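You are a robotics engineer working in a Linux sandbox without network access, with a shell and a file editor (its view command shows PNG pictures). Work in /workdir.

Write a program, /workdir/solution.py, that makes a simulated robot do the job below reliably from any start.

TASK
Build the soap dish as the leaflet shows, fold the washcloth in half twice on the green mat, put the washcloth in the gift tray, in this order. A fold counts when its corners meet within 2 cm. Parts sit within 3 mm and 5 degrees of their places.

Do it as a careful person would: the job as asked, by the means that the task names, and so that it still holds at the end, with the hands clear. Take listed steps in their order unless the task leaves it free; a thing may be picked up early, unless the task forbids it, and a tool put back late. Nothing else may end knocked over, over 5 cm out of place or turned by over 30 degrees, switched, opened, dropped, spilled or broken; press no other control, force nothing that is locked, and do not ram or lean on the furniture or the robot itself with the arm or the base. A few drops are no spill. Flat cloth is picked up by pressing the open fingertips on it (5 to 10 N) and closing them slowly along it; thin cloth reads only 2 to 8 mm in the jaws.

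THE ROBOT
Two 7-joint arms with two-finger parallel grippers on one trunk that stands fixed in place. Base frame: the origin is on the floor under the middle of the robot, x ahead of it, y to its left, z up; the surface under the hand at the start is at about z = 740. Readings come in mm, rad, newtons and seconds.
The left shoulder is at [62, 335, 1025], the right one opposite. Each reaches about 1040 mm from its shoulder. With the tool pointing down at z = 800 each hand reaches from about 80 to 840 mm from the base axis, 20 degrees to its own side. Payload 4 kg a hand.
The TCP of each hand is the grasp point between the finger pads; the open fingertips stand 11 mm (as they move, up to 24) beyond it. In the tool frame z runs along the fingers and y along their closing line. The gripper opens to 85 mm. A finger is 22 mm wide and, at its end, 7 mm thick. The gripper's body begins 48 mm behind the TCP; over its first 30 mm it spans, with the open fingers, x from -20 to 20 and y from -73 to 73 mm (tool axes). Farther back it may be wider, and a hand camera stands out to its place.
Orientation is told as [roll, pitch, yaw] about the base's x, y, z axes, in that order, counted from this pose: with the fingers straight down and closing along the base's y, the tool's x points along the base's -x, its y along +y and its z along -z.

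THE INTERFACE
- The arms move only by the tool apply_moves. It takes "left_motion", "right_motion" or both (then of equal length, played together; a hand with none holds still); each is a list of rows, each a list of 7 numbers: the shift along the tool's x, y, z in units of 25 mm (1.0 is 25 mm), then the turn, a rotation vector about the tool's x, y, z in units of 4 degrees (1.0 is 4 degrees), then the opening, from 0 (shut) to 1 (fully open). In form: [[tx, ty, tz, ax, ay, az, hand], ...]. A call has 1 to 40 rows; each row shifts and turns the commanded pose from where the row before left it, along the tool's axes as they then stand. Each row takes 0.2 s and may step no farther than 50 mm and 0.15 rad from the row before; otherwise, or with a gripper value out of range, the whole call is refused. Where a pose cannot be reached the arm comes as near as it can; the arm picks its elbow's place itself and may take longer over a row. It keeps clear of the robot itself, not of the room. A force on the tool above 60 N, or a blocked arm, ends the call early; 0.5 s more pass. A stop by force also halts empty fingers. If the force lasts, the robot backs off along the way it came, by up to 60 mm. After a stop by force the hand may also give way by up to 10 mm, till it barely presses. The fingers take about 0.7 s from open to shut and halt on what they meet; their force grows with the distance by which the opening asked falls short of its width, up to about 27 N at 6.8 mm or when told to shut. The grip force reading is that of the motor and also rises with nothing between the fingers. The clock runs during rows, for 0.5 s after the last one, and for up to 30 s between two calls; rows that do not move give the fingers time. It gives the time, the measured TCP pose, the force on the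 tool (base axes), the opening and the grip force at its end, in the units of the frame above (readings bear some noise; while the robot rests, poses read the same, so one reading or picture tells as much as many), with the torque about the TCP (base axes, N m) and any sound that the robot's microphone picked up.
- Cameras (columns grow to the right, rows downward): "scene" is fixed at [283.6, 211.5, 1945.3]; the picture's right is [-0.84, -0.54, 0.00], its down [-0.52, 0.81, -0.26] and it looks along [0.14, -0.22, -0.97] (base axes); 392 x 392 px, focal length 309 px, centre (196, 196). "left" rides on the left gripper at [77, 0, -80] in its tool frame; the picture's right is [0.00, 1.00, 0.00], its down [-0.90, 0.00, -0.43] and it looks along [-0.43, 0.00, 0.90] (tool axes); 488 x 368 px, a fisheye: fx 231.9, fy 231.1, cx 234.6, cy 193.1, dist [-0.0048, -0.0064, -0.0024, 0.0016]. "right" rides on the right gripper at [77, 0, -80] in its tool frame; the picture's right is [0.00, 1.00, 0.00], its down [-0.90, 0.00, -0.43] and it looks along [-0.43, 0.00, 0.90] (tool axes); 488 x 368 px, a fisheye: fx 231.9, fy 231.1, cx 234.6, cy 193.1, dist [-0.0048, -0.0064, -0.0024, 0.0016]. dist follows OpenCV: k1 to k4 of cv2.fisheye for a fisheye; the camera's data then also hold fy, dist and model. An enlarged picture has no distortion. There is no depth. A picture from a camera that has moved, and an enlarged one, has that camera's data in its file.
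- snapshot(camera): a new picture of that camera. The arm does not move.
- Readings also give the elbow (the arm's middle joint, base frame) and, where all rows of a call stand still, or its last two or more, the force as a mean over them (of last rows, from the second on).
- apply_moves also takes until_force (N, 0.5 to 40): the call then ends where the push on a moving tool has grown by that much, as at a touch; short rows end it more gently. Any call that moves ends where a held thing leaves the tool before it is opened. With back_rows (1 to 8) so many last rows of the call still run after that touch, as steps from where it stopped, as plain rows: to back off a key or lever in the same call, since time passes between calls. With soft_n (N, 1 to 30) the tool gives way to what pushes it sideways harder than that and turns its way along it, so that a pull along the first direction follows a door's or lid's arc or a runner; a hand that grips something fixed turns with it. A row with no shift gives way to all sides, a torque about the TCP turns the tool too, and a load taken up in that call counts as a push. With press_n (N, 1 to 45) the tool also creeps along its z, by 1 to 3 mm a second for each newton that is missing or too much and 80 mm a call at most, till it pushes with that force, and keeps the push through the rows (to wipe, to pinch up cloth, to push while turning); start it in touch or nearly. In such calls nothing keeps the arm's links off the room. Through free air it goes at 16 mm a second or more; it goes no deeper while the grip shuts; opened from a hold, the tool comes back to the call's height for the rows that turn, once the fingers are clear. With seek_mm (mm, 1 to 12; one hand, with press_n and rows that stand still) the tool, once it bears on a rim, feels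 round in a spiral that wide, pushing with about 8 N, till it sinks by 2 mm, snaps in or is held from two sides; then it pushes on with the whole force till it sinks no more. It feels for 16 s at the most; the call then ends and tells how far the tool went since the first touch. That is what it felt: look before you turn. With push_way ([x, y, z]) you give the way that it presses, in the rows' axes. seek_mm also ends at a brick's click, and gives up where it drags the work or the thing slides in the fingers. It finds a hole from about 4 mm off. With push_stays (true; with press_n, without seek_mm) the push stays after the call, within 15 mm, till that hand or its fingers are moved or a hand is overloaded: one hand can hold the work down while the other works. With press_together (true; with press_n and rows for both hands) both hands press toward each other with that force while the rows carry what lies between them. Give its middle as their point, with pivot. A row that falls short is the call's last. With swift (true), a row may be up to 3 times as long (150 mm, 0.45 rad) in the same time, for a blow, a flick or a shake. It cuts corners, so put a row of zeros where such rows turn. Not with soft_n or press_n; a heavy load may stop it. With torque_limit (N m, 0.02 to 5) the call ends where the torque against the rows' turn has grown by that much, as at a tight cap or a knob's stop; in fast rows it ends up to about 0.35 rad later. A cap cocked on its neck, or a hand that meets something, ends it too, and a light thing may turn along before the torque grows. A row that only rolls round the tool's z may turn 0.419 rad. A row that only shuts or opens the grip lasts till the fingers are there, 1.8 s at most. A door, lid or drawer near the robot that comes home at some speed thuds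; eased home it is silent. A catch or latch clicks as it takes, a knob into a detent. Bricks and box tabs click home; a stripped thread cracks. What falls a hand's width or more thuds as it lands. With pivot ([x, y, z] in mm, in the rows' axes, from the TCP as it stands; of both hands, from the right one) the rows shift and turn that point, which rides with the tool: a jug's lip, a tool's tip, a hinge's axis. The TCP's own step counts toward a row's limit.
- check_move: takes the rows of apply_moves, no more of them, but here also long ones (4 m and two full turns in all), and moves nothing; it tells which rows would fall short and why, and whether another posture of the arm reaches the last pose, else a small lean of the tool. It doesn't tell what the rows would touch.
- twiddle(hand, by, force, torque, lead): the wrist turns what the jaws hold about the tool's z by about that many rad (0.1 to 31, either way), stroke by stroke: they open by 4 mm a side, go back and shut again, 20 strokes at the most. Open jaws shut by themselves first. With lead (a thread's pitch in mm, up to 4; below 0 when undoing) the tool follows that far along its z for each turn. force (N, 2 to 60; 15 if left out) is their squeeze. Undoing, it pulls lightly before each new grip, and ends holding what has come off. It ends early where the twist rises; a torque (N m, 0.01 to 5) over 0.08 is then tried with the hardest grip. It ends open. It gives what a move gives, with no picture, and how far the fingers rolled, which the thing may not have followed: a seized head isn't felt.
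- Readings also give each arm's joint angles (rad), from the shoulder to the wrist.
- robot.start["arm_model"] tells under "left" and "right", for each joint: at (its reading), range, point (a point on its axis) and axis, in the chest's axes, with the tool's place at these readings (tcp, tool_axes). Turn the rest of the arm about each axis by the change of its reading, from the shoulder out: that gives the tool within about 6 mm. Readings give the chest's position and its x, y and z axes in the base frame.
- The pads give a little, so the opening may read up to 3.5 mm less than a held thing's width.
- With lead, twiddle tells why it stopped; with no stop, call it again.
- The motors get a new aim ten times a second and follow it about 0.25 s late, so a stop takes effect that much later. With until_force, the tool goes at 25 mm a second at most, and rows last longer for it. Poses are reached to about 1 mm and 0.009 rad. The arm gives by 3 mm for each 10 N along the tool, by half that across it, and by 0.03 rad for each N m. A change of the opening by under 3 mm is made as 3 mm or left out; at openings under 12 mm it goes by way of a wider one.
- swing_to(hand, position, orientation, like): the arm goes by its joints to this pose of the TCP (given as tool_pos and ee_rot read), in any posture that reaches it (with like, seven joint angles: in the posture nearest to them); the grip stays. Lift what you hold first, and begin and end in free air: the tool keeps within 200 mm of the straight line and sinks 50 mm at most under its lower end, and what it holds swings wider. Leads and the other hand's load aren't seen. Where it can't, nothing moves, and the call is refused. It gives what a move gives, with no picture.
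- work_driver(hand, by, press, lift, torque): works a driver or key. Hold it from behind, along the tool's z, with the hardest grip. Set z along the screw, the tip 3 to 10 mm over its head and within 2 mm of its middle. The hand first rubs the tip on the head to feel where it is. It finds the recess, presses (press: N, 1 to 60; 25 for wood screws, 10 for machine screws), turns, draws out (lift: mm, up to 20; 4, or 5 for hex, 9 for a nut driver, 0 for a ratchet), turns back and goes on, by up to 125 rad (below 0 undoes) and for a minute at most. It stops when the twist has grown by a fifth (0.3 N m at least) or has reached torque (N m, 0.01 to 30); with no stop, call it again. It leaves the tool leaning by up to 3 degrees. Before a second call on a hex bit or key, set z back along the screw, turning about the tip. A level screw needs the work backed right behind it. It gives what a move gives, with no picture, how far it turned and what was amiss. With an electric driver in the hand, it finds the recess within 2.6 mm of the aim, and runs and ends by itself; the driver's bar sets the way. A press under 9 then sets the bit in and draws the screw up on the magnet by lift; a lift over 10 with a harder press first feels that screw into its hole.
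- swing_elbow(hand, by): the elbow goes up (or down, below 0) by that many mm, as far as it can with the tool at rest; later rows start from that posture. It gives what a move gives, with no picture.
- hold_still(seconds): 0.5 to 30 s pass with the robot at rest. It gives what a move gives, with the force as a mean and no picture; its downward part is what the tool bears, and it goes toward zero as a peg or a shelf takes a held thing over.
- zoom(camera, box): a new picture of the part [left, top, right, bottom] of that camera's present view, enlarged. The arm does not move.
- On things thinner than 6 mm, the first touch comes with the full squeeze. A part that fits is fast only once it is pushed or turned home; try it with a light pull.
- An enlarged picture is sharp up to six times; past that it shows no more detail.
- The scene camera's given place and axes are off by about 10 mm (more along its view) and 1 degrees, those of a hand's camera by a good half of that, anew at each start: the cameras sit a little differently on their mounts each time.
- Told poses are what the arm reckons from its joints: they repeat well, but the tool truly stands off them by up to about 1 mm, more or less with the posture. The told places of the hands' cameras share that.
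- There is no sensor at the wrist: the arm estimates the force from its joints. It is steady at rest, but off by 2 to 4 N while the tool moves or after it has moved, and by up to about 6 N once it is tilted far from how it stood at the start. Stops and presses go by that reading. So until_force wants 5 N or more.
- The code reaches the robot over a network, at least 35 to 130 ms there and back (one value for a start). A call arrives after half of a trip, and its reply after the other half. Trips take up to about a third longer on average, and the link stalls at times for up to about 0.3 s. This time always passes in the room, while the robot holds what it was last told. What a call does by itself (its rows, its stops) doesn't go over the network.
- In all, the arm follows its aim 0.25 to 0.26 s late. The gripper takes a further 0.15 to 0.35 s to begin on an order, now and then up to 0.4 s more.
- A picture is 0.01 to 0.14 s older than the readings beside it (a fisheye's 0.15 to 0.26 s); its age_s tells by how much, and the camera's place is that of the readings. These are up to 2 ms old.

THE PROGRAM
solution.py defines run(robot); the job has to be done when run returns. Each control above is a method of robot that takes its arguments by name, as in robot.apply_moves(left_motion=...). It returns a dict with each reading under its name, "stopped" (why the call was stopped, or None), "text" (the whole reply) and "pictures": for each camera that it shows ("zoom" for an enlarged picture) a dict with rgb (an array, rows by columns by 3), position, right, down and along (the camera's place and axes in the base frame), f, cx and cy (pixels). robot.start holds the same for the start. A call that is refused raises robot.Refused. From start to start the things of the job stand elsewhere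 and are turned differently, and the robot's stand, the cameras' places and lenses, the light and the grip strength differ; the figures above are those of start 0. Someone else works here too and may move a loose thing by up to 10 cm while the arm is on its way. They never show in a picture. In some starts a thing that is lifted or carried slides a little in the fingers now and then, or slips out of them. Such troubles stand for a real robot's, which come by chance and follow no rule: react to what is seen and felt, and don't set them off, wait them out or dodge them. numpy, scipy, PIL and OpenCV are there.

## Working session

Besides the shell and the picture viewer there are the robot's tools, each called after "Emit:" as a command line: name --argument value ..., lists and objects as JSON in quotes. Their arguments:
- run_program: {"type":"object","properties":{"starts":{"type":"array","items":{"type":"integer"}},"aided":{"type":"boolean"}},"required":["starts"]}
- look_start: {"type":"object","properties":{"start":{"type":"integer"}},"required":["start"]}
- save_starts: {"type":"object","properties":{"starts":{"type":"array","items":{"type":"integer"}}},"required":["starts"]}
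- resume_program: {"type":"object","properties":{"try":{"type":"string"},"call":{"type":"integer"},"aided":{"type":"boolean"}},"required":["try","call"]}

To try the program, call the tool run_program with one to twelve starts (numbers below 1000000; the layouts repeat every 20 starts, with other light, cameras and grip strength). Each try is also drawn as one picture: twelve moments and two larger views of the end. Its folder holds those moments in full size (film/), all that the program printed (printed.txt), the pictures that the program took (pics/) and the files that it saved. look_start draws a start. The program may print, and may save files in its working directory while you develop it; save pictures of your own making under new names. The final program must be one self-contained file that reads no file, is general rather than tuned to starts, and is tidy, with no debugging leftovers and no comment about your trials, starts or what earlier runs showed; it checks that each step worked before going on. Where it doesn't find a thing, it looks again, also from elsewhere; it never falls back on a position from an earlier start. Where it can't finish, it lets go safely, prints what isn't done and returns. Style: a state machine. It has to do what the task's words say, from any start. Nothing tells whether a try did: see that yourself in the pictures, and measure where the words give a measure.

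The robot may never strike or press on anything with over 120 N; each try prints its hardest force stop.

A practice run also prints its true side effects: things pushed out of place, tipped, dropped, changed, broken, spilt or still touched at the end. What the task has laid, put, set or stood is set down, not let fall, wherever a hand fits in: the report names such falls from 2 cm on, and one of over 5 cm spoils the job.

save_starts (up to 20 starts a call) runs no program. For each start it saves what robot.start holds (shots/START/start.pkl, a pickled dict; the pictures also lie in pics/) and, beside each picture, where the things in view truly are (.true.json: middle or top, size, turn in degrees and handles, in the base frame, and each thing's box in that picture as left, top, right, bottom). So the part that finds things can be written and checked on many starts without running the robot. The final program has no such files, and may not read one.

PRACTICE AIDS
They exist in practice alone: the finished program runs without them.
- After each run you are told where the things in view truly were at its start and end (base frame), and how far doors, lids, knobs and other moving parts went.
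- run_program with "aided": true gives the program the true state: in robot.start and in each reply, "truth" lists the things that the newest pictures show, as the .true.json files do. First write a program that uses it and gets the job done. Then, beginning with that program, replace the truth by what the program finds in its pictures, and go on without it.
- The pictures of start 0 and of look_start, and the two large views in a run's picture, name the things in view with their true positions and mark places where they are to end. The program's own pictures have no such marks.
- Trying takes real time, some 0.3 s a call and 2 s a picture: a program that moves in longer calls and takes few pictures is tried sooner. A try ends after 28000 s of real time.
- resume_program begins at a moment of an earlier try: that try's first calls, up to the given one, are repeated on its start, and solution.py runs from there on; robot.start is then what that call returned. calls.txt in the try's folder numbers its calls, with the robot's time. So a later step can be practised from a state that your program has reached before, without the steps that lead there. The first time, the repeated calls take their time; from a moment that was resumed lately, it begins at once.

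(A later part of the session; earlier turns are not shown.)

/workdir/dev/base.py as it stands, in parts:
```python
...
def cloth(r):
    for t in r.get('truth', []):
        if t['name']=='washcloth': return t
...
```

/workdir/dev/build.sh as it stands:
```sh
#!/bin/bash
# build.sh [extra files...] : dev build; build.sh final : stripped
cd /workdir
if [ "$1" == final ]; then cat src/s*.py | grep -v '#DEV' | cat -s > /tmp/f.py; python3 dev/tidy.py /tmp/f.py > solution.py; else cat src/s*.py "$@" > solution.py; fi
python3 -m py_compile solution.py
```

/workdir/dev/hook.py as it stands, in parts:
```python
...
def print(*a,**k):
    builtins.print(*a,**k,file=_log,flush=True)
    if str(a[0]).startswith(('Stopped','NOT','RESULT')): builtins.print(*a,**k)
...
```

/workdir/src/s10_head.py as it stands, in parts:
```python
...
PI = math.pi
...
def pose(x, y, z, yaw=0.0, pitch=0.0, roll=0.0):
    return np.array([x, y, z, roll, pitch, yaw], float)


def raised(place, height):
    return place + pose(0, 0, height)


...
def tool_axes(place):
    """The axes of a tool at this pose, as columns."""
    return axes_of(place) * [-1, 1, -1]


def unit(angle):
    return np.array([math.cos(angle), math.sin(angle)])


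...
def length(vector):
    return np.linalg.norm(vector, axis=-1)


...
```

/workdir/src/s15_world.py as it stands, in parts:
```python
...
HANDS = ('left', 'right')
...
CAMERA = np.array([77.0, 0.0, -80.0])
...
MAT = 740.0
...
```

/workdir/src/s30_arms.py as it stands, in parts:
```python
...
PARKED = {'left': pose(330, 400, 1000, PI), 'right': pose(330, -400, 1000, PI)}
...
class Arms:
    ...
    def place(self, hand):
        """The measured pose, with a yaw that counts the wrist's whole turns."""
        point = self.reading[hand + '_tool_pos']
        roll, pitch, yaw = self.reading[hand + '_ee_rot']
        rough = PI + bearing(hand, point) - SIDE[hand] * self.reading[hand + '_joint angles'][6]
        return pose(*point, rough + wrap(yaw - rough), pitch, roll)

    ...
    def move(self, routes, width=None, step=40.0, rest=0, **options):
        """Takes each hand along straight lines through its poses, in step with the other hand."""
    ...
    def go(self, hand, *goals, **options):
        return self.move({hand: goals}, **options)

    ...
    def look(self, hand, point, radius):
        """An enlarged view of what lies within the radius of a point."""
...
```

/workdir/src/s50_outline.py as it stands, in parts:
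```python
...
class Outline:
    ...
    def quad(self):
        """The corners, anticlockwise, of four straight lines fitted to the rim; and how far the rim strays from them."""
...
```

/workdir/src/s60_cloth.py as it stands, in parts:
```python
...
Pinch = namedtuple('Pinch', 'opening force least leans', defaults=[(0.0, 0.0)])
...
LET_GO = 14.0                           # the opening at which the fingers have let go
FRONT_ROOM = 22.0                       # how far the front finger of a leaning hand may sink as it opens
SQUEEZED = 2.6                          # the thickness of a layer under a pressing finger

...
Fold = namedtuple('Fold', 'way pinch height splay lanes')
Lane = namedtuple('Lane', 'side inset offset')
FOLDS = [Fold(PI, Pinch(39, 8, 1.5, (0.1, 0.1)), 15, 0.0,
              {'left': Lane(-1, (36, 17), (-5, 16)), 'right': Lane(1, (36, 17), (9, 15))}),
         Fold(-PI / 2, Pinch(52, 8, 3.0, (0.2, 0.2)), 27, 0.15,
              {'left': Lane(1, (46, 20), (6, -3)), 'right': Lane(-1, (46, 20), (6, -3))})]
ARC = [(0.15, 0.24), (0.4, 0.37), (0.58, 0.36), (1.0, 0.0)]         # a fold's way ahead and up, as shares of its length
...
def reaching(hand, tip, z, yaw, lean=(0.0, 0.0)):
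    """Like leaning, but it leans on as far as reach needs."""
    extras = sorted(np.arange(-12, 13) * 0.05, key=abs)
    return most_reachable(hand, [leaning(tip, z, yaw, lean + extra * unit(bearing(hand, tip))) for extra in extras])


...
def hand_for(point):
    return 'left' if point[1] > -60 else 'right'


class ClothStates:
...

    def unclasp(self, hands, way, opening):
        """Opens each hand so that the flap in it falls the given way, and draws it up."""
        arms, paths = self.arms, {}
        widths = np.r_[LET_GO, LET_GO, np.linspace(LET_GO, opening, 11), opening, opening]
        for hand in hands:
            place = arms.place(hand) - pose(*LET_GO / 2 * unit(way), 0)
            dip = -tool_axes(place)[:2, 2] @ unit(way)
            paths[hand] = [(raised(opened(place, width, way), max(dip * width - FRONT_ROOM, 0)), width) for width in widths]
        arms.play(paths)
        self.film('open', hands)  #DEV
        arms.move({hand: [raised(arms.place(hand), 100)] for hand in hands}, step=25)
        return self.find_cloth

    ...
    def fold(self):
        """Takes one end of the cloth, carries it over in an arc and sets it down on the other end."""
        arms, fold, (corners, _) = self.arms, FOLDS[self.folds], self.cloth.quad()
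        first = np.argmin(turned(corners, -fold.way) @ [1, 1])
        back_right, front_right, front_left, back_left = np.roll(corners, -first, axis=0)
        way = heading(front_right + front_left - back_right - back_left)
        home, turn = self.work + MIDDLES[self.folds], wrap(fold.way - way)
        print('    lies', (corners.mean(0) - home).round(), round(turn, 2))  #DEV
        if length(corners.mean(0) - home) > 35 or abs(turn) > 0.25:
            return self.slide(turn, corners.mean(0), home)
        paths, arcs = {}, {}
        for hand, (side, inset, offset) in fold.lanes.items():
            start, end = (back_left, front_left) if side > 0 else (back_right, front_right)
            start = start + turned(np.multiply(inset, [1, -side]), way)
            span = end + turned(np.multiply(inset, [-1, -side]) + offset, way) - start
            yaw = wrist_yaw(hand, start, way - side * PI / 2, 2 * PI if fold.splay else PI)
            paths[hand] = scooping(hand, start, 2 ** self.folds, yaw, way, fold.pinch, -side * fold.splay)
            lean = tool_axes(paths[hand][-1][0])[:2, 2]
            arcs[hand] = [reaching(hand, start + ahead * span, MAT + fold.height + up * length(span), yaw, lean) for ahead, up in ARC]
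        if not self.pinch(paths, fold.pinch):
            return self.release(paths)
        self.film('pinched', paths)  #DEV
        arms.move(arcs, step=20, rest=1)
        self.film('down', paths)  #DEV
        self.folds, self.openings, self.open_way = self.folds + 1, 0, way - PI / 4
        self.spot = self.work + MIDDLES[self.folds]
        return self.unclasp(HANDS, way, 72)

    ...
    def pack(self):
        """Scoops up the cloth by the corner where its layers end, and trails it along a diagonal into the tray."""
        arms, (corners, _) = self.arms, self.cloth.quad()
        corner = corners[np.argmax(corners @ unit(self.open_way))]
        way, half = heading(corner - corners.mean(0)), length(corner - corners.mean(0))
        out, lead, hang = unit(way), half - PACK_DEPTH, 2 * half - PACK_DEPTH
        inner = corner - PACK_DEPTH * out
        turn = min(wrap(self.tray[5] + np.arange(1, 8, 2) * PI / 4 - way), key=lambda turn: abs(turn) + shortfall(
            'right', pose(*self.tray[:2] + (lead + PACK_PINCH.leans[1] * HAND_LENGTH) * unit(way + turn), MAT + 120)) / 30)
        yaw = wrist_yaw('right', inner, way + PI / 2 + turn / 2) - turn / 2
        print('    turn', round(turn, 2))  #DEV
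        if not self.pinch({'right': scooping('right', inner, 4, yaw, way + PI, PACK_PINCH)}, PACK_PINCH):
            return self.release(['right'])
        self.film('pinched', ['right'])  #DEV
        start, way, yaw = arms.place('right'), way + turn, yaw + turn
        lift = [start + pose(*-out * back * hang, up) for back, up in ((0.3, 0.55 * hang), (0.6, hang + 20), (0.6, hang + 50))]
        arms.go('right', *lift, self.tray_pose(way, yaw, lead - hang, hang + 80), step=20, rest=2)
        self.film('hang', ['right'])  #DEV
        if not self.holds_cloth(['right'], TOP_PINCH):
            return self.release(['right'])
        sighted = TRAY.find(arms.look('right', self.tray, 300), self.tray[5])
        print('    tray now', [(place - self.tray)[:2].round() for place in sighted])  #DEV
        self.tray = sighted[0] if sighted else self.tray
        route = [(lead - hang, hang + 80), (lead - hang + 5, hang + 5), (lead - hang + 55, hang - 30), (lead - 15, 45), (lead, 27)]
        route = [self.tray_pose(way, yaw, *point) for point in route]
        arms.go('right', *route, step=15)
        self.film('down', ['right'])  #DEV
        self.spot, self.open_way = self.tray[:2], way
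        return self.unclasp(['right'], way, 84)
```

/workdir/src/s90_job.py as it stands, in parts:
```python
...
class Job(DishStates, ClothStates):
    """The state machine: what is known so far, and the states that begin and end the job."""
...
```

View /workdir/v/a.png

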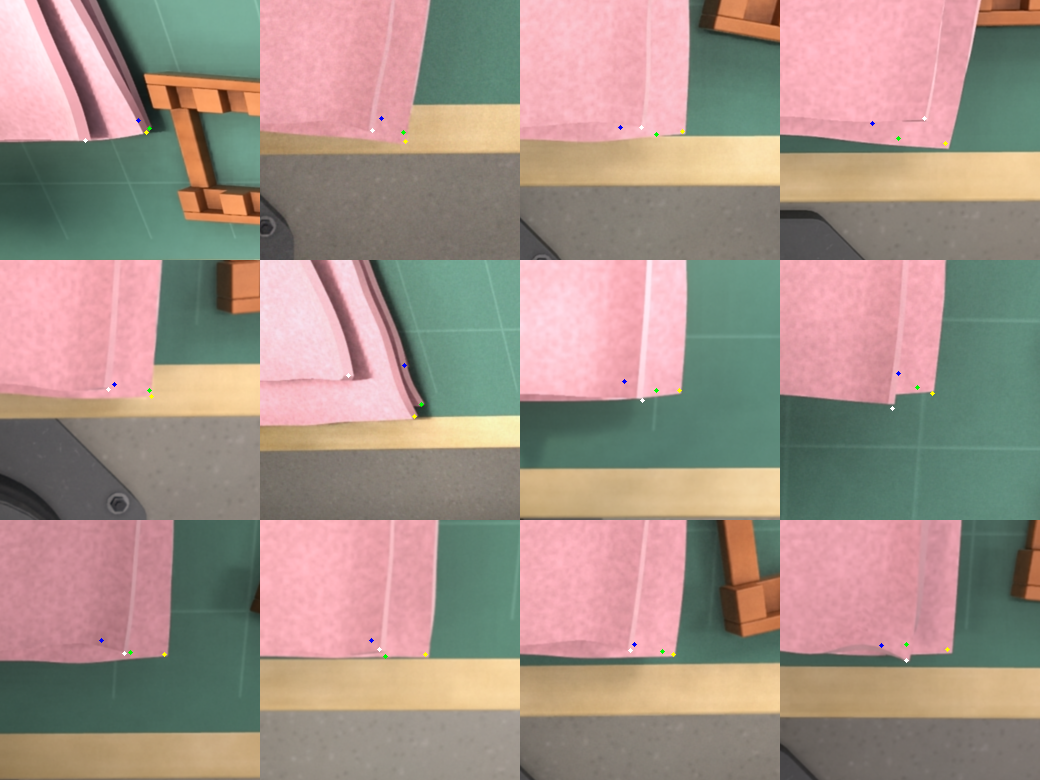

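```bash
cd /workdir; cat > dev/tt.py <<'E'
import glob,re,sys,numpy as np,ast
for run in sorted({d.split('/')[-1][:3] for d in glob.glob('/workdir/runs/0*_start*')}):
    if int(run)<int(sys.argv[1]): continue
    out=[]
    for d in sorted(glob.glob(f'/workdir/runs/{run}_start*')):
        try: L=open(d+'/log.txt').read()
        except: continue
        m=re.search(r'TRUE open [\d.]+ spread \S+ (\[\[.*\]\])',L)
        if not m: continue
        C=np.array(ast.literal_eval(m.group(1)),float); C=C[np.argsort(C[:,2])]
        out.append('%d/%d'%(np.linalg.norm((C[1]+C[2]-C[0]-C[3])[:2]),np.linalg.norm(C[:,None,:2]-C[None,:,:2],axis=-1).max()))
    if out: print(run,' '.join(out))
E
python3 dev/tt.py 24; for d in src_bak_0910 src_bak_1250 src_bak_1405; do grep -A4 '^FOLDS' $d/s60_cloth.py; done; ls runs/030_start*/ | head -12
```

```text
024 44/41 53/31 54/39 44/42 67/43 47/46
025 59/44
026 23/29
027 178/212
028 17/19
029 35/26
030 15/11 28/18 25/17 22/15 26/17 23/12
031 22/15
032 22/15
033 22/15
034 22/15
035 22/15
036 22/15
037 22/15
038 36/39 22/14 34/37 27/20 24/19 33/31 25/18 29/20
040 29/19 26/19 30/20 27/19 26/21 26/28 25/28 37/28 21/17 44/33 20/23 17/26
041 21/17 16/23 19/26 20/13 29/21 14/22 25/24 19/19 32/24 19/19 12/14
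042 42/31 19/12 28/22 27/20 41/29 45/35 35/30 20/16 40/28 37/26 22/35 23/23
043 28/25 35/21 34/23 31/27 18/14 18/13 17/37
045 24/14 43/37 26/16 28/18 32/22 18/14 20/13 25/16 35/29
046 21/18 20/22 30/20 32/22 26/19 23/18 16/36 13/33 31/25 12/17 24/25 28/20
047 21/16 24/14 26/15 25/15 35/27 28/18 33/21 28/16 19/10 25/16 27/17 20/14
048 32/18 29/24 20/14 20/11 20/13 20/12 27/17 25/16 21/16
049 28/19 25/17 32/20 28/26 29/19 50/29 28/18 24/18 29/21 23/19 29/20 26/22
FOLDS = [Fold(0.0, Pinch(39, 8, 1, 2.5), 36, 0.1, 42, {'left': (17, -13), 'right': (-17, -7)}),
         Fold(-PI / 2, Pinch(52, 8, 1, 6.5), 46, 0.2, 52, {'left': (42, 0)})]


def tip_pose(tip, z, yaw, pitch=0.0, roll=0.0, width=0.0):
FOLDS = [Fold(0.0, Pinch(8, 1.8, [(39, 0.1), (0, 0.1)]), 0.1,
              {'left': Lane(1, (36, 17), 0, (0, -12)), 'right': Lane(-1, (36, 17), 0, (3, -9))}),
         Fold(-PI / 2, Pinch(8, 3.5, [(52, 0.2), (0, 0.2)]), 0.2, {'left': Lane(1, (46, 42), 0, (-2, 6))})]
MIDDLES = np.array([[0, 0], [1, 0], [1, -1]]) * CLOTH_SIDE / 4      # where each fold leaves the cloth's middle

FOLDS = [Fold(0.0, Pinch(39, 8, 1.5, 0.1), 15, 0.0,
              {'left': Lane(1, (36, 17), (2, -12)), 'right': Lane(-1, (36, 17), (12, -11))}),
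         Fold(-PI / 2, Pinch(52, 8, 3.0, 0.2), 27, 0.15,
              {'left': Lane(1, (46, 20), (6, 3)), 'right': Lane(-1, (46, 20), (6, 3))})]
ARC = [(0.15, 0.24), (0.4, 0.37), (0.58, 0.36), (1.0, 0.0)]         # a fold's way ahead and up, as shares of its length
runs/030_start0/:
c0.png
c1.png
c2.png
c3.png
c4.png
calls.txt
film
film.png
log.txt
meta.pkl
pics
```

```bash
cd /workdir; python3 - <<'E'
p='src/s60_cloth.py'; s=open(p).read()
def rep(a,b):
    global s
    assert s.count(a)==1,(s.count(a),a); s=s.replace(a,b)
rep("Lane = namedtuple('Lane', 'side inset offset')","Lane = namedtuple('Lane', 'side inset offset tip', defaults=[0.0])")
rep("for hand, (side, inset, offset) in","for hand, (side, inset, offset, tip) in")
rep("""            arcs[hand] = [reaching(hand, start + ahead * span, MAT + fold.height + up * length(span), yaw, lean) for ahead, up in ARC]""",
"""            arcs[hand] = [reaching(hand, start + ahead * span, MAT + fold.height + up * length(span), yaw,
                                   lean - ahead * tip * unit(way)) for ahead, up in ARC]""")
rep("def unclasp(self, hands, way, opening):","def unclasp(self, hands, way, opening, room):")
rep("dip * width - FRONT_ROOM","dip * width - room")
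rep("FRONT_ROOM = 22.0                       # how far the front finger of a leaning hand may sink as it opens\n","")
rep("unclasp(HANDS, way, 72)","unclasp(HANDS, way, 72, fold.height - 6 * self.folds)")
rep("unclasp(['right'], way, 84)","unclasp(['right'], way, 84, 22)")
open(p,'w').write(s)
E
cat > dev/p2.py <<'E'
START=int(os.getcwd().split('start')[-1])
F2=FOLDS[1]
FV=[('A',F2),('B',F2._replace(pinch=Pinch(52,8,3.0,(0.13,0.38)),lanes={'left':Lane(1,(46,20),(6,-3),0.38),'right':Lane(-1,(46,20),(6,-3),0.75)}))]
class Test(Job):
    cyc=0
    def inspect_dish(self): return self.plan_work if self.work is None else None
    def find_cloth(self):
        if self.arms.reading['t']>300 and self.folds==0: return None
        k=self.folds; nxt=Job.find_cloth(self)
        if k==0: return nxt
        self.folds=k; q=self.cloth.quad()[0]; hand=hand_for(self.spot)
        if q is None: return None
        for way in ([3*PI/4,-3*PI/4] if k==1 else [self.open_way]):
            print('    corner',k); self.arms.look(hand,[*(q[np.argmax(q@unit(way))]-20*unit(way)),MAT+10*k],80)
        if k==1:
            name,FOLDS[1]=FV[(START+self.cyc)%2]; print('    variant',name)
            return self.fold
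        c=q[np.argmax(q@unit(self.open_way))]
        p=pose(*(c+[10,-130]),MAT+165,PI/2,0.0); p[:3]-=tool_axes(p)@CAMERA
        self.arms.move({'left':[PARKED['left']],'right':[raised(p,80)]},width=85); self.arms.go('right',p,rest=2)
        print('    corner',k); self.arms.look('right',[*(c-12*unit(self.open_way)),MAT+12],55)
        self.arms.go('right',raised(self.arms.place('right'),120))
        self.cyc+=1
        return self.shake_out if self.cyc<2 and self.arms.reading['t']<200 else None
def run(robot):
    j=Test(robot); j.run(j.get_ready)
E
bash dev/build.sh dev/hook.py dev/p2.py
```

```text
(no output)
```

Emit:
run_program --starts '[100,101,102,103,104,105,106,107,108,109,110,111]' --aided true

```text
start 100: the program ran to its end; ended at 366 s after 161 calls; force stops 0; side effects: none; picture: runs/050_start100/film.png
truly, at the start (base frame, mm): soap dish frame middle [432.0, -258.0, 748.0], turned -102.0 degrees; wooden slat middle [583.0, -214.0, 754.0], turned -177.0 degrees; wooden slat middle [585.0, -252.0, 754.0], turned -177.0 degrees; wooden slat middle [587.0, -290.0, 754.0], turned -177.0 degrees; wooden slat middle [589.0, -328.0, 754.0], turned -177.0 degrees; wooden slat middle [591.0, -366.0, 754.0], turned -177.0 degrees; wooden slat middle [592.0, -404.0, 754.0], turned -177.0 degrees; violet soap bar middle [681.0, -305.0, 757.0], turned -87.0 degrees; washcloth middle [547.0, 248.0, 758.0], its own corners [[599.0, 202.0, 743.0], [500.0, 245.0, 743.0], [451.0, 346.0, 752.0], [683.0, 275.0, 745.0]], 44% lying open; green mat top [734.0, -80.0, 740.0], turned 90.0 degrees; gift tray top [634.0, -307.0, 745.0], turned -87.0 degrees; gift tray middle [634.0, -307.0, 752.0], turned -87.0 degrees
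truly, at the end (base frame, mm): soap dish frame middle [432.0, -258.0, 748.0], turned -102.0 degrees; wooden slat middle [583.0, -214.0, 754.0], turned -177.0 degrees; wooden slat middle [585.0, -252.0, 754.0], turned -177.0 degrees; wooden slat middle [587.0, -290.0, 754.0], turned -177.0 degrees; wooden slat middle [589.0, -328.0, 754.0], turned -177.0 degrees; wooden slat middle [591.0, -366.0, 754.0], turned -177.0 degrees; wooden slat middle [592.0, -404.0, 754.0], turned -177.0 degrees; violet soap bar middle [681.0, -305.0, 757.0], turned -87.0 degrees; washcloth middle [467.0, -56.0, 753.0], its own corners [[399.0, -120.0, 755.0], [404.0, -120.0, 749.0], [397.0, -105.0, 743.0], [404.0, -108.0, 771.0]], 28% lying open; green mat top [734.0, -80.0, 740.0], turned 90.0 degrees; gift tray top [634.0, -307.0, 745.0], turned -87.0 degrees; gift tray middle [634.0, -307.0, 752.0], turned -87.0 degrees

start 101: the program ran to its end; ended at 302 s after 125 calls; force stops 0; side effects: none; picture: runs/050_start101/film.png
truly, at the start (base frame, mm): soap dish frame middle [333.0, -227.0, 748.0], turned -94.0 degrees; wooden slat middle [530.0, -197.0, 754.0], turned 168.0 degrees; wooden slat middle [522.0, -235.0, 754.0], turned 168.0 degrees; wooden slat middle [515.0, -272.0, 754.0], turned 168.0 degrees; wooden slat middle [507.0, -309.0, 754.0], turned 168.0 degrees; wooden slat middle [500.0, -346.0, 754.0], turned 168.0 degrees; wooden slat middle [492.0, -384.0, 754.0], turned 168.0 degrees; violet soap bar middle [602.0, -309.0, 757.0], turned -102.0 degrees; washcloth middle [467.0, 223.0, 758.0], its own corners [[523.0, 183.0, 743.0], [420.0, 212.0, 743.0], [359.0, 307.0, 748.0], [596.0, 271.0, 744.0]], 44% lying open; green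 mat top [634.0, -80.0, 740.0], turned 90.0 degrees; gift tray top [556.0, -300.0, 745.0], turned -102.0 degrees; gift tray middle [556.0, -300.0, 752.0], turned -102.0 degrees; wing nut middle [561.0, -650.0, 758.0], turned -180.0 degrees; short wall middle [709.0, -650.0, 773.0], turned -180.0 degrees; wing nut middle [561.0, -700.0, 758.0], turned -180.0 degrees
truly, at the end (base frame, mm): soap dish frame middle [333.0, -227.0, 748.0], turned -94.0 degrees; wooden slat middle [530.0, -197.0, 754.0], turned 168.0 degrees; wooden slat middle [522.0, -235.0, 754.0], turned 168.0 degrees; wooden slat middle [515.0, -272.0, 754.0], turned 168.0 degrees; wooden slat middle [507.0, -309.0, 754.0], turned 168.0 degrees; wooden slat middle [500.0, -346.0, 754.0], turned 168.0 degrees; wooden slat middle [492.0, -384.0, 754.0], turned 168.0 degrees; violet soap bar middle [602.0, -309.0, 757.0], turned -102.0 degrees; washcloth middle [547.0, 36.0, 749.0], its own corners [[393.0, 76.0, 743.0], [538.0, -79.0, 743.0], [563.0, -63.0, 744.0], [627.0, 195.0, 743.0]], 64% lying open; green mat top [634.0, -80.0, 740.0], turned 90.0 degrees; gift tray top [556.0, -300.0, 745.0], turned -102.0 degrees; leaflet middle [845.0, -6.0, 873.0], turned -86.0 degrees; gift tray middle [556.0, -300.0, 752.0], turned -102.0 degrees

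start 102: the program ran to its end; ended at 345 s after 153 calls; force stops 0; side effects: none; picture: runs/050_start102/film.png
truly, at the start (base frame, mm): soap dish frame middle [411.0, -317.0, 748.0], turned -86.0 degrees; wooden slat middle [729.0, -369.0, 754.0], turned 88.0 degrees; wooden slat middle [691.0, -368.0, 754.0], turned 88.0 degrees; wooden slat middle [653.0, -366.0, 754.0], turned 88.0 degrees; wooden slat middle [615.0, -365.0, 754.0], turned 88.0 degrees; wooden slat middle [577.0, -364.0, 754.0], turned 88.0 degrees; wooden slat middle [539.0, -363.0, 754.0], turned 88.0 degrees; violet soap bar middle [631.0, -459.0, 757.0], turned 178.0 degrees; washcloth middle [625.0, 111.0, 760.0], its own corners [[663.0, 51.0, 743.0], [581.0, 118.0, 743.0], [564.0, 231.0, 749.0], [749.0, 118.0, 745.0]], 41% lying open; green mat top [734.0, -180.0, 740.0], turned 90.0 degrees; gift tray top [632.0, -412.0, 745.0], turned 178.0 degrees; gift tray middle [632.0, -412.0, 752.0], turned 178.0 degrees
truly, at the end (base frame, mm): soap dish frame middle [411.0, -317.0, 748.0], turned -86.0 degrees; wooden slat middle [729.0, -369.0, 754.0], turned 88.0 degrees; wooden slat middle [691.0, -368.0, 754.0], turned 88.0 degrees; wooden slat middle [653.0, -366.0, 754.0], turned 88.0 degrees; wooden slat middle [615.0, -365.0, 754.0], turned 88.0 degrees; wooden slat middle [577.0, -364.0, 754.0], turned 88.0 degrees; wooden slat middle [539.0, -363.0, 754.0], turned 88.0 degrees; violet soap bar middle [631.0, -459.0, 757.0], turned 178.0 degrees; washcloth middle [464.0, -81.0, 752.0], its own corners [[393.0, -128.0, 743.0], [398.0, -140.0, 746.0], [401.0, -142.0, 755.0], [397.0, -132.0, 773.0]], 28% lying open; green mat top [734.0, -180.0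, 740.0], turned 90.0 degrees; gift tray top [632.0, -412.0, 745.0], turned 178.0 degrees; gift tray middle [632.0, -412.0, 752.0], turned 178.0 degrees

start 103: the program ran to its end; ended at 298 s after 134 calls; force stops 0; side effects: none; picture: runs/050_start103/film.png
truly, at the start (base frame, mm): soap dish frame middle [434.0, -207.0, 748.0], turned -100.0 degrees; wooden slat middle [574.0, -157.0, 754.0], turned 178.0 degrees; wooden slat middle [573.0, -195.0, 754.0], turned 178.0 degrees; wooden slat middle [572.0, -233.0, 754.0], turned 178.0 degrees; wooden slat middle [571.0, -271.0, 754.0], turned 178.0 degrees; wooden slat middle [570.0, -309.0, 754.0], turned 178.0 degrees; wooden slat middle [569.0, -347.0, 754.0], turned 178.0 degrees; violet soap bar middle [664.0, -255.0, 757.0], turned -92.0 degrees; washcloth middle [597.0, 313.0, 760.0], its own corners [[641.0, 257.0, 743.0], [552.0, 315.0, 743.0], [521.0, 425.0, 749.0], [722.0, 326.0, 745.0]], 41% lying open; green mat top [734.0, -30.0, 740.0], turned 90.0 degrees; gift tray top [617.0, -253.0, 745.0], turned -92.0 degrees; gift tray middle [617.0, -253.0, 752.0], turned -92.0 degrees
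truly, at the end (base frame, mm): soap dish frame middle [434.0, -207.0, 748.0], turned -100.0 degrees; wooden slat middle [574.0, -157.0, 754.0], turned 178.0 degrees; wooden slat middle [573.0, -195.0, 754.0], turned 178.0 degrees; wooden slat middle [572.0, -233.0, 754.0], turned 178.0 degrees; wooden slat middle [571.0, -271.0, 754.0], turned 178.0 degrees; wooden slat middle [570.0, -309.0, 754.0], turned 178.0 degrees; wooden slat middle [569.0, -347.0, 754.0], turned 178.0 degrees; violet soap bar middle [664.0, -255.0, 757.0], turned -92.0 degrees; washcloth middle [469.0, -1.0, 753.0], its own corners [[407.0, -64.0, 757.0], [405.0, -64.0, 752.0], [400.0, -50.0, 743.0], [401.0, -57.0, 774.0]], 27% lying open; green mat top [734.0, -30.0, 740.0], turned 90.0 degrees; gift tray top [617.0, -253.0, 745.0], turned -92.0 degrees; gift tray middle [617.0, -253.0, 752.0], turned -92.0 degrees

start 104: the program ran to its end; ended at 312 s after 130 calls; force stops 0; side effects: none; picture: runs/050_start104/film.png
truly, at the start (base frame, mm): soap dish frame middle [507.0, -84.0, 748.0], turned -89.0 degrees; wooden slat middle [628.0, -110.0, 754.0], turned 180.0 degrees; wooden slat middle [628.0, -148.0, 754.0], turned 180.0 degrees; wooden slat middle [628.0, -186.0, 754.0], turned 180.0 degrees; wooden slat middle [628.0, -224.0, 754.0], turned 180.0 degrees; wooden slat middle [628.0, -262.0, 754.0], turned 180.0 degrees; wooden slat middle [628.0, -300.0, 754.0], turned 180.0 degrees; violet soap bar middle [721.0, -205.0, 757.0], turned -90.0 degrees; washcloth middle [626.0, 342.0, 759.0], its own corners [[645.0, 273.0, 743.0], [563.0, 369.0, 744.0], [590.0, 465.0, 743.0], [735.0, 295.0, 744.0]], 37% lying open; green mat top [784.0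, 20.0, 740.0], turned 90.0 degrees; gift tray top [674.0, -205.0, 745.0], turned -90.0 degrees; gift tray middle [674.0, -205.0, 752.0], turned -90.0 degrees
truly, at the end (base frame, mm): soap dish frame middle [507.0, -84.0, 748.0], turned -89.0 degrees; wooden slat middle [628.0, -110.0, 754.0], turned 180.0 degrees; wooden slat middle [628.0, -148.0, 754.0], turned 180.0 degrees; wooden slat middle [628.0, -186.0, 754.0], turned 180.0 degrees; wooden slat middle [628.0, -224.0, 754.0], turned 180.0 degrees; wooden slat middle [628.0, -262.0, 754.0], turned 180.0 degrees; wooden slat middle [628.0, -300.0, 754.0], turned 180.0 degrees; violet soap bar middle [721.0, -205.0, 757.0], turned -90.0 degrees; washcloth middle [594.0, 192.0, 743.0], its own corners [[729.0, 319.0, 747.0], [722.0, 52.0, 743.0], [457.0, 65.0, 743.0], [464.0, 328.0, 743.0]], 100% lying open; green mat top [784.0, 20.0, 740.0], turned 90.0 degrees; gift tray top [674.0, -205.0, 745.0], turned -90.0 degrees; gift tray middle [674.0, -205.0, 752.0], turned -90.0 degrees

start 105: the program ran to its end; ended at 306 s after 137 calls; force stops 0; side effects: none; picture: runs/050_start105/film.png
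truly, at the start (base frame, mm): soap dish frame middle [434.0, -139.0, 748.0], turned -86.0 degrees; wooden slat middle [681.0, -356.0, 754.0], turned -11.0 degrees; wooden slat middle [688.0, -318.0, 754.0], turned -11.0 degrees; wooden slat middle [695.0, -281.0, 754.0], turned -11.0 degrees; wooden slat middle [702.0, -243.0, 754.0], turned -11.0 degrees; wooden slat middle [709.0, -206.0, 754.0], turned -11.0 degrees; wooden slat middle [716.0, -169.0, 754.0], turned -11.0 degrees; violet soap bar middle [607.0, -245.0, 757.0], turned 79.0 degrees; washcloth middle [510.0, 292.0, 759.0], its own corners [[559.0, 237.0, 743.0], [463.0, 286.0, 743.0], [425.0, 389.0, 750.0], [633.0, 325.0, 745.0]], 43% lying open; green mat top [734.0, -30.0, 740.0], turned 90.0 degrees; gift tray top [654.0, -254.0, 745.0], turned 79.0 degrees; gift tray middle [654.0, -254.0, 752.0], turned 79.0 degrees
truly, at the end (base frame, mm): soap dish frame middle [434.0, -139.0, 748.0], turned -86.0 degrees; wooden slat middle [681.0, -356.0, 754.0], turned -11.0 degrees; wooden slat middle [688.0, -318.0, 754.0], turned -11.0 degrees; wooden slat middle [695.0, -281.0, 754.0], turned -11.0 degrees; wooden slat middle [702.0, -243.0, 754.0], turned -11.0 degrees; wooden slat middle [709.0, -206.0, 754.0], turned -11.0 degrees; wooden slat middle [716.0, -169.0, 754.0], turned -11.0 degrees; violet soap bar middle [607.0, -245.0, 757.0], turned 79.0 degrees; washcloth middle [542.0, 155.0, 743.0], its own corners [[676.0, 284.0, 743.0], [668.0, 23.0, 743.0], [408.0, 24.0, 743.0], [413.0, 284.0, 743.0]], 99% lying open; green mat top [734.0, -30.0, 740.0], turned 90.0 degrees; gift tray top [654.0, -254.0, 745.0], turned 79.0 degrees; leaflet middle [950.0, 57.0, 873.0], turned -87.0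 degrees; gift tray middle [654.0, -254.0, 752.0], turned 79.0 degrees

start 106: the program ran to its end; ended at 294 s after 134 calls; force stops 0; side effects: none; picture: runs/050_start106/film.png
truly, at the start (base frame, mm): soap dish frame middle [440.0, -342.0, 748.0], turned -93.0 degrees; wooden slat middle [583.0, -227.0, 754.0], turned -167.0 degrees; wooden slat middle [592.0, -264.0, 754.0], turned -167.0 degrees; wooden slat middle [600.0, -301.0, 754.0], turned -167.0 degrees; wooden slat middle [608.0, -338.0, 754.0], turned -167.0 degrees; wooden slat middle [617.0, -376.0, 754.0], turned -167.0 degrees; wooden slat middle [625.0, -413.0, 754.0], turned -167.0 degrees; violet soap bar middle [695.0, -299.0, 757.0], turned -77.0 degrees; washcloth middle [556.0, 181.0, 759.0], its own corners [[615.0, 139.0, 743.0], [512.0, 170.0, 743.0], [454.0, 273.0, 747.0], [681.0, 227.0, 745.0]], 44% lying open; green mat top [734.0, -130.0, 740.0], turned 90.0 degrees; gift tray top [649.0, -310.0, 745.0], turned -77.0 degrees; gift tray middle [649.0, -310.0, 752.0], turned -77.0 degrees
truly, at the end (base frame, mm): soap dish frame middle [440.0, -342.0, 748.0], turned -93.0 degrees; wooden slat middle [583.0, -227.0, 754.0], turned -167.0 degrees; wooden slat middle [592.0, -264.0, 754.0], turned -167.0 degrees; wooden slat middle [600.0, -301.0, 754.0], turned -167.0 degrees; wooden slat middle [608.0, -338.0, 754.0], turned -167.0 degrees; wooden slat middle [617.0, -376.0, 754.0], turned -167.0 degrees; wooden slat middle [625.0, -413.0, 754.0], turned -167.0 degrees; violet soap bar middle [695.0, -299.0, 757.0], turned -77.0 degrees; washcloth middle [458.0, -38.0, 752.0], its own corners [[387.0, -88.0, 771.0], [393.0, -90.0, 744.0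], [396.0, -104.0, 749.0], [391.0, -98.0, 755.0]], 28% lying open; green mat top [734.0, -130.0, 740.0], turned 90.0 degrees; gift tray top [649.0, -310.0, 745.0], turned -77.0 degrees; gift tray middle [649.0, -310.0, 752.0], turned -77.0 degrees

start 107: the program ran to its end; ended at 177 s after 87 calls; force stops 0; side effects: none; picture: runs/050_start107/film.png
truly, at the start (base frame, mm): soap dish frame middle [381.0, -215.0, 748.0], turned 58.0 degrees; wooden slat middle [648.0, -299.0, 754.0], turned -4.0 degrees; wooden slat middle [650.0, -261.0, 754.0], turned -4.0 degrees; wooden slat middle [653.0, -223.0, 754.0], turned -4.0 degrees; wooden slat middle [656.0, -185.0, 754.0], turned -4.0 degrees; wooden slat middle [659.0, -147.0, 754.0], turned -4.0 degrees; wooden slat middle [661.0, -109.0, 754.0], turned -4.0 degrees; violet soap bar middle [562.0, -197.0, 757.0], turned 86.0 degrees; washcloth middle [552.0, 328.0, 760.0], its own corners [[601.0, 277.0, 743.0], [506.0, 330.0, 743.0], [472.0, 438.0, 748.0], [681.0, 342.0, 745.0]], 41% lying open; green mat top [684.0, 20.0, 740.0], turned 90.0 degrees; gift tray top [609.0, -201.0, 745.0], turned 86.0 degrees; gift tray middle [609.0, -201.0, 752.0], turned 86.0 degrees; wing nut middle [611.0, -550.0, 758.0], turned -180.0 degrees
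truly, at the end (base frame, mm): soap dish frame middle [381.0, -215.0, 748.0], turned 58.0 degrees; wooden slat middle [648.0, -299.0, 754.0], turned -4.0 degrees; wooden slat middle [650.0, -261.0, 754.0], turned -4.0 degrees; wooden slat middle [653.0, -223.0, 754.0], turned -4.0 degrees; wooden slat middle [656.0, -185.0, 754.0], turned -4.0 degrees; wooden slat middle [659.0, -147.0, 754.0], turned -4.0 degrees; wooden slat middle [661.0, -109.0, 754.0], turned -4.0 degrees; violet soap bar middle [562.0, -197.0, 757.0], turned 86.0 degrees; washcloth middle [432.0, 42.0, 753.0], its own corners [[360.0, -10.0, 744.0], [468.0, 79.0, 777.0], [357.0, -8.0, 756.0], [359.0, -24.0, 748.0]], 28% lying open; green mat top [684.0, 20.0, 740.0], turned 90.0 degrees; gift tray top [609.0, -201.0, 745.0], turned 86.0 degrees; wing nut middle [611.0, -550.0, 758.0], turned -180.0 degrees; wing nut middle [611.0, -600.0, 758.0], turned -180.0 degrees; gift tray middle [609.0, -201.0, 752.0], turned 86.0 degrees; wing nut middle [611.0, -650.0, 758.0], turned -180.0 degrees
Stopped: it found no way there; nothing moved

start 108: the program ran to its end; ended at 340 s after 153 calls; force stops 0; side effects: none; picture: runs/050_start108/film.png
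truly, at the start (base frame, mm): soap dish frame middle [332.0, -294.0, 748.0], turned -84.0 degrees; wooden slat middle [485.0, -311.0, 754.0], turned 179.0 degrees; wooden slat middle [485.0, -349.0, 754.0], turned 179.0 degrees; wooden slat middle [485.0, -387.0, 754.0], turned 179.0 degrees; wooden slat middle [484.0, -425.0, 754.0], turned 179.0 degrees; wooden slat middle [484.0, -463.0, 754.0], turned 179.0 degrees; wooden slat middle [483.0, -501.0, 754.0], turned 179.0 degrees; violet soap bar middle [577.0, -407.0, 757.0], turned -91.0 degrees; washcloth middle [505.0, 182.0, 759.0], its own corners [[553.0, 131.0, 743.0], [456.0, 179.0, 743.0], [421.0, 283.0, 749.0], [627.0, 209.0, 745.0]], 42% lying open; green mat top [634.0, -180.0, 740.0], turned 90.0 degrees; gift tray top [530.0, -407.0, 745.0], turned -91.0 degrees; gift tray middle [530.0, -407.0, 752.0], turned -91.0 degrees; leaflet middle [820.0, -179.0, 873.0], turned -107.0 degrees; wing nut middle [561.0, -750.0, 758.0], turned 180.0 degrees
truly, at the end (base frame, mm): soap dish frame middle [332.0, -294.0, 748.0], turned -84.0 degrees; wooden slat middle [485.0, -311.0, 754.0], turned 179.0 degrees; wooden slat middle [485.0, -349.0, 754.0], turned 179.0 degrees; wooden slat middle [485.0, -387.0, 754.0], turned 179.0 degrees; wooden slat middle [484.0, -425.0, 754.0], turned 179.0 degrees; wooden slat middle [484.0, -463.0, 754.0], turned 179.0 degrees; wooden slat middle [483.0, -501.0, 754.0], turned 179.0 degrees; violet soap bar middle [577.0, -407.0, 757.0], turned -91.0 degrees; washcloth middle [406.0, -93.0, 752.0], its own corners [[349.0, -156.0, 743.0], [353.0, -169.0, 749.0], [350.0, -165.0, 758.0], [342.0, -132.0, 760.0]], 28% lying open; green mat top [634.0, -180.0,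 740.0], turned 90.0 degrees; gift tray top [530.0, -407.0, 745.0], turned -91.0 degrees; gift tray middle [530.0, -407.0, 752.0], turned -91.0 degrees

start 109: the program ran to its end; ended at 328 s after 148 calls; force stops 0; side effects: none; picture: runs/050_start109/film.png
truly, at the start (base frame, mm): soap dish frame middle [384.0, -295.0, 748.0], turned -105.0 degrees; wooden slat middle [542.0, -210.0, 754.0], turned -179.0 degrees; wooden slat middle [542.0, -248.0, 754.0], turned -179.0 degrees; wooden slat middle [543.0, -286.0, 754.0], turned -179.0 degrees; wooden slat middle [544.0, -324.0, 754.0], turned -179.0 degrees; wooden slat middle [544.0, -362.0, 754.0], turned -179.0 degrees; wooden slat middle [545.0, -400.0, 754.0], turned -179.0 degrees; violet soap bar middle [636.0, -304.0, 757.0], turned -89.0 degrees; washcloth middle [515.0, 217.0, 761.0], its own corners [[556.0, 159.0, 743.0], [473.0, 228.0, 743.0], [458.0, 340.0, 750.0], [638.0, 212.0, 745.0]], 40% lying open; green mat top [684.0, -80.0, 740.0], turned 90.0 degrees; gift tray top [589.0, -304.0, 745.0], turned -89.0 degrees; gift tray middle [589.0, -304.0, 752.0], turned -89.0 degrees
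truly, at the end (base frame, mm): soap dish frame middle [384.0, -295.0, 748.0], turned -105.0 degrees; wooden slat middle [542.0, -210.0, 754.0], turned -179.0 degrees; wooden slat middle [542.0, -248.0, 754.0], turned -179.0 degrees; wooden slat middle [543.0, -286.0, 754.0], turned -179.0 degrees; wooden slat middle [544.0, -324.0, 754.0], turned -179.0 degrees; wooden slat middle [544.0, -362.0, 754.0], turned -179.0 degrees; wooden slat middle [545.0, -400.0, 754.0], turned -179.0 degrees; violet soap bar middle [636.0, -304.0, 757.0], turned -89.0 degrees; washcloth middle [421.0, -60.0, 753.0], its own corners [[361.0, -116.0, 777.0], [357.0, -116.0, 744.0], [361.0, -128.0, 749.0], [357.0, -125.0, 754.0]], 26% lying open; green mat top [684.0, -80.0, 740.0], turned 90.0 degrees; gift tray top [589.0, -304.0, 745.0], turned -89.0 degrees; gift tray middle [589.0, -304.0, 752.0], turned -89.0 degrees

start 110: the program ran to its end; ended at 314 s after 143 calls; force stops 0; side effects: none; picture: runs/050_start110/film.png
truly, at the start (base frame, mm): soap dish frame middle [537.0, -375.0, 748.0], turned -96.0 degrees; wooden slat middle [673.0, -272.0, 754.0], turned -175.0 degrees; wooden slat middle [676.0, -309.0, 754.0], turned -175.0 degrees; wooden slat middle [680.0, -347.0, 754.0], turned -175.0 degrees; wooden slat middle [683.0, -385.0, 754.0], turned -175.0 degrees; wooden slat middle [686.0, -423.0, 754.0], turned -175.0 degrees; wooden slat middle [689.0, -461.0, 754.0], turned -175.0 degrees; violet soap bar middle [774.0, -358.0, 757.0], turned -85.0 degrees; washcloth middle [702.0, 209.0, 760.0], its own corners [[723.0, 136.0, 743.0], [650.0, 234.0, 743.0], [668.0, 335.0, 743.0], [809.0, 149.0, 744.0]], 40% lying open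; green mat top [834.0, -130.0, 740.0], turned 90.0 degrees; gift tray top [727.0, -362.0, 745.0], turned -85.0 degrees; gift tray middle [727.0, -362.0, 752.0], turned -85.0 degrees
truly, at the end (base frame, mm): soap dish frame middle [537.0, -375.0, 748.0], turned -96.0 degrees; wooden slat middle [673.0, -272.0, 754.0], turned -175.0 degrees; wooden slat middle [676.0, -309.0, 754.0], turned -175.0 degrees; wooden slat middle [680.0, -347.0, 754.0], turned -175.0 degrees; wooden slat middle [683.0, -385.0, 754.0], turned -175.0 degrees; wooden slat middle [686.0, -423.0, 754.0], turned -175.0 degrees; wooden slat middle [689.0, -461.0, 754.0], turned -175.0 degrees; violet soap bar middle [774.0, -358.0, 757.0], turned -85.0 degrees; washcloth middle [680.0, 23.0, 747.0], its own corners [[668.0, 183.0, 746.0], [660.0, -9.0, 753.0], [693.0, -160.0, 743.0], [518.0, 44.0, 743.0]], 71% lying open; green mat top [834.0, -130.0, 740.0], turned 90.0 degrees; gift tray top [727.0, -362.0, 745.0], turned -85.0 degrees

start 111: the program ran to its end; ended at 335 s after 153 calls; force stops 0; side effects: none; picture: runs/050_start111/film.png
truly, at the start (base frame, mm): soap dish frame middle [338.0, -264.0, 748.0], turned -81.0 degrees; wooden slat middle [478.0, -260.0, 754.0], turned -180.0 degrees; wooden slat middle [478.0, -298.0, 754.0], turned -180.0 degrees; wooden slat middle [478.0, -336.0, 754.0], turned -180.0 degrees; wooden slat middle [478.0, -374.0, 754.0], turned -180.0 degrees; wooden slat middle [478.0, -412.0, 754.0], turned -180.0 degrees; wooden slat middle [478.0, -450.0, 754.0], turned -180.0 degrees; violet soap bar middle [571.0, -355.0, 757.0], turned -90.0 degrees; washcloth middle [454.0, 195.0, 759.0], its own corners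 [[515.0, 155.0, 743.0], [397.0, 172.0, 744.0], [344.0, 257.0, 745.0], [568.0, 237.0, 744.0]], 38% lying open; green mat top [634.0, -130.0, 740.0], turned 90.0 degrees; gift tray top [524.0, -355.0, 745.0], turned -90.0 degrees; gift tray middle [524.0, -355.0, 752.0], turned -90.0 degrees; leaflet middle [785.0, -50.0, 873.0], turned -85.0 degrees
truly, at the end (base frame, mm): soap dish frame middle [338.0, -264.0, 748.0], turned -81.0 degrees; wooden slat middle [478.0, -260.0, 754.0], turned -180.0 degrees; wooden slat middle [478.0, -298.0, 754.0], turned -180.0 degrees; wooden slat middle [478.0, -336.0, 754.0], turned -180.0 degrees; wooden slat middle [478.0, -374.0, 754.0], turned -180.0 degrees; wooden slat middle [478.0, -412.0, 754.0], turned -180.0 degrees; wooden slat middle [478.0, -450.0, 754.0], turned -180.0 degrees; violet soap bar middle [571.0, -355.0, 757.0], turned -90.0 degrees; washcloth middle [419.0, -61.0, 752.0], its own corners [[359.0, -117.0, 743.0], [360.0, -129.0, 748.0], [359.0, -134.0, 755.0], [359.0, -115.0, 774.0]], 28% lying open; green mat top [634.0, -130.0, 740.0], turned 90.0 degrees; gift tray top [524.0, -355.0, 745.0], turned -90.0 degrees; gift tray middle [524.0, -355.0, 752.0], turned -90.0 degrees
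```

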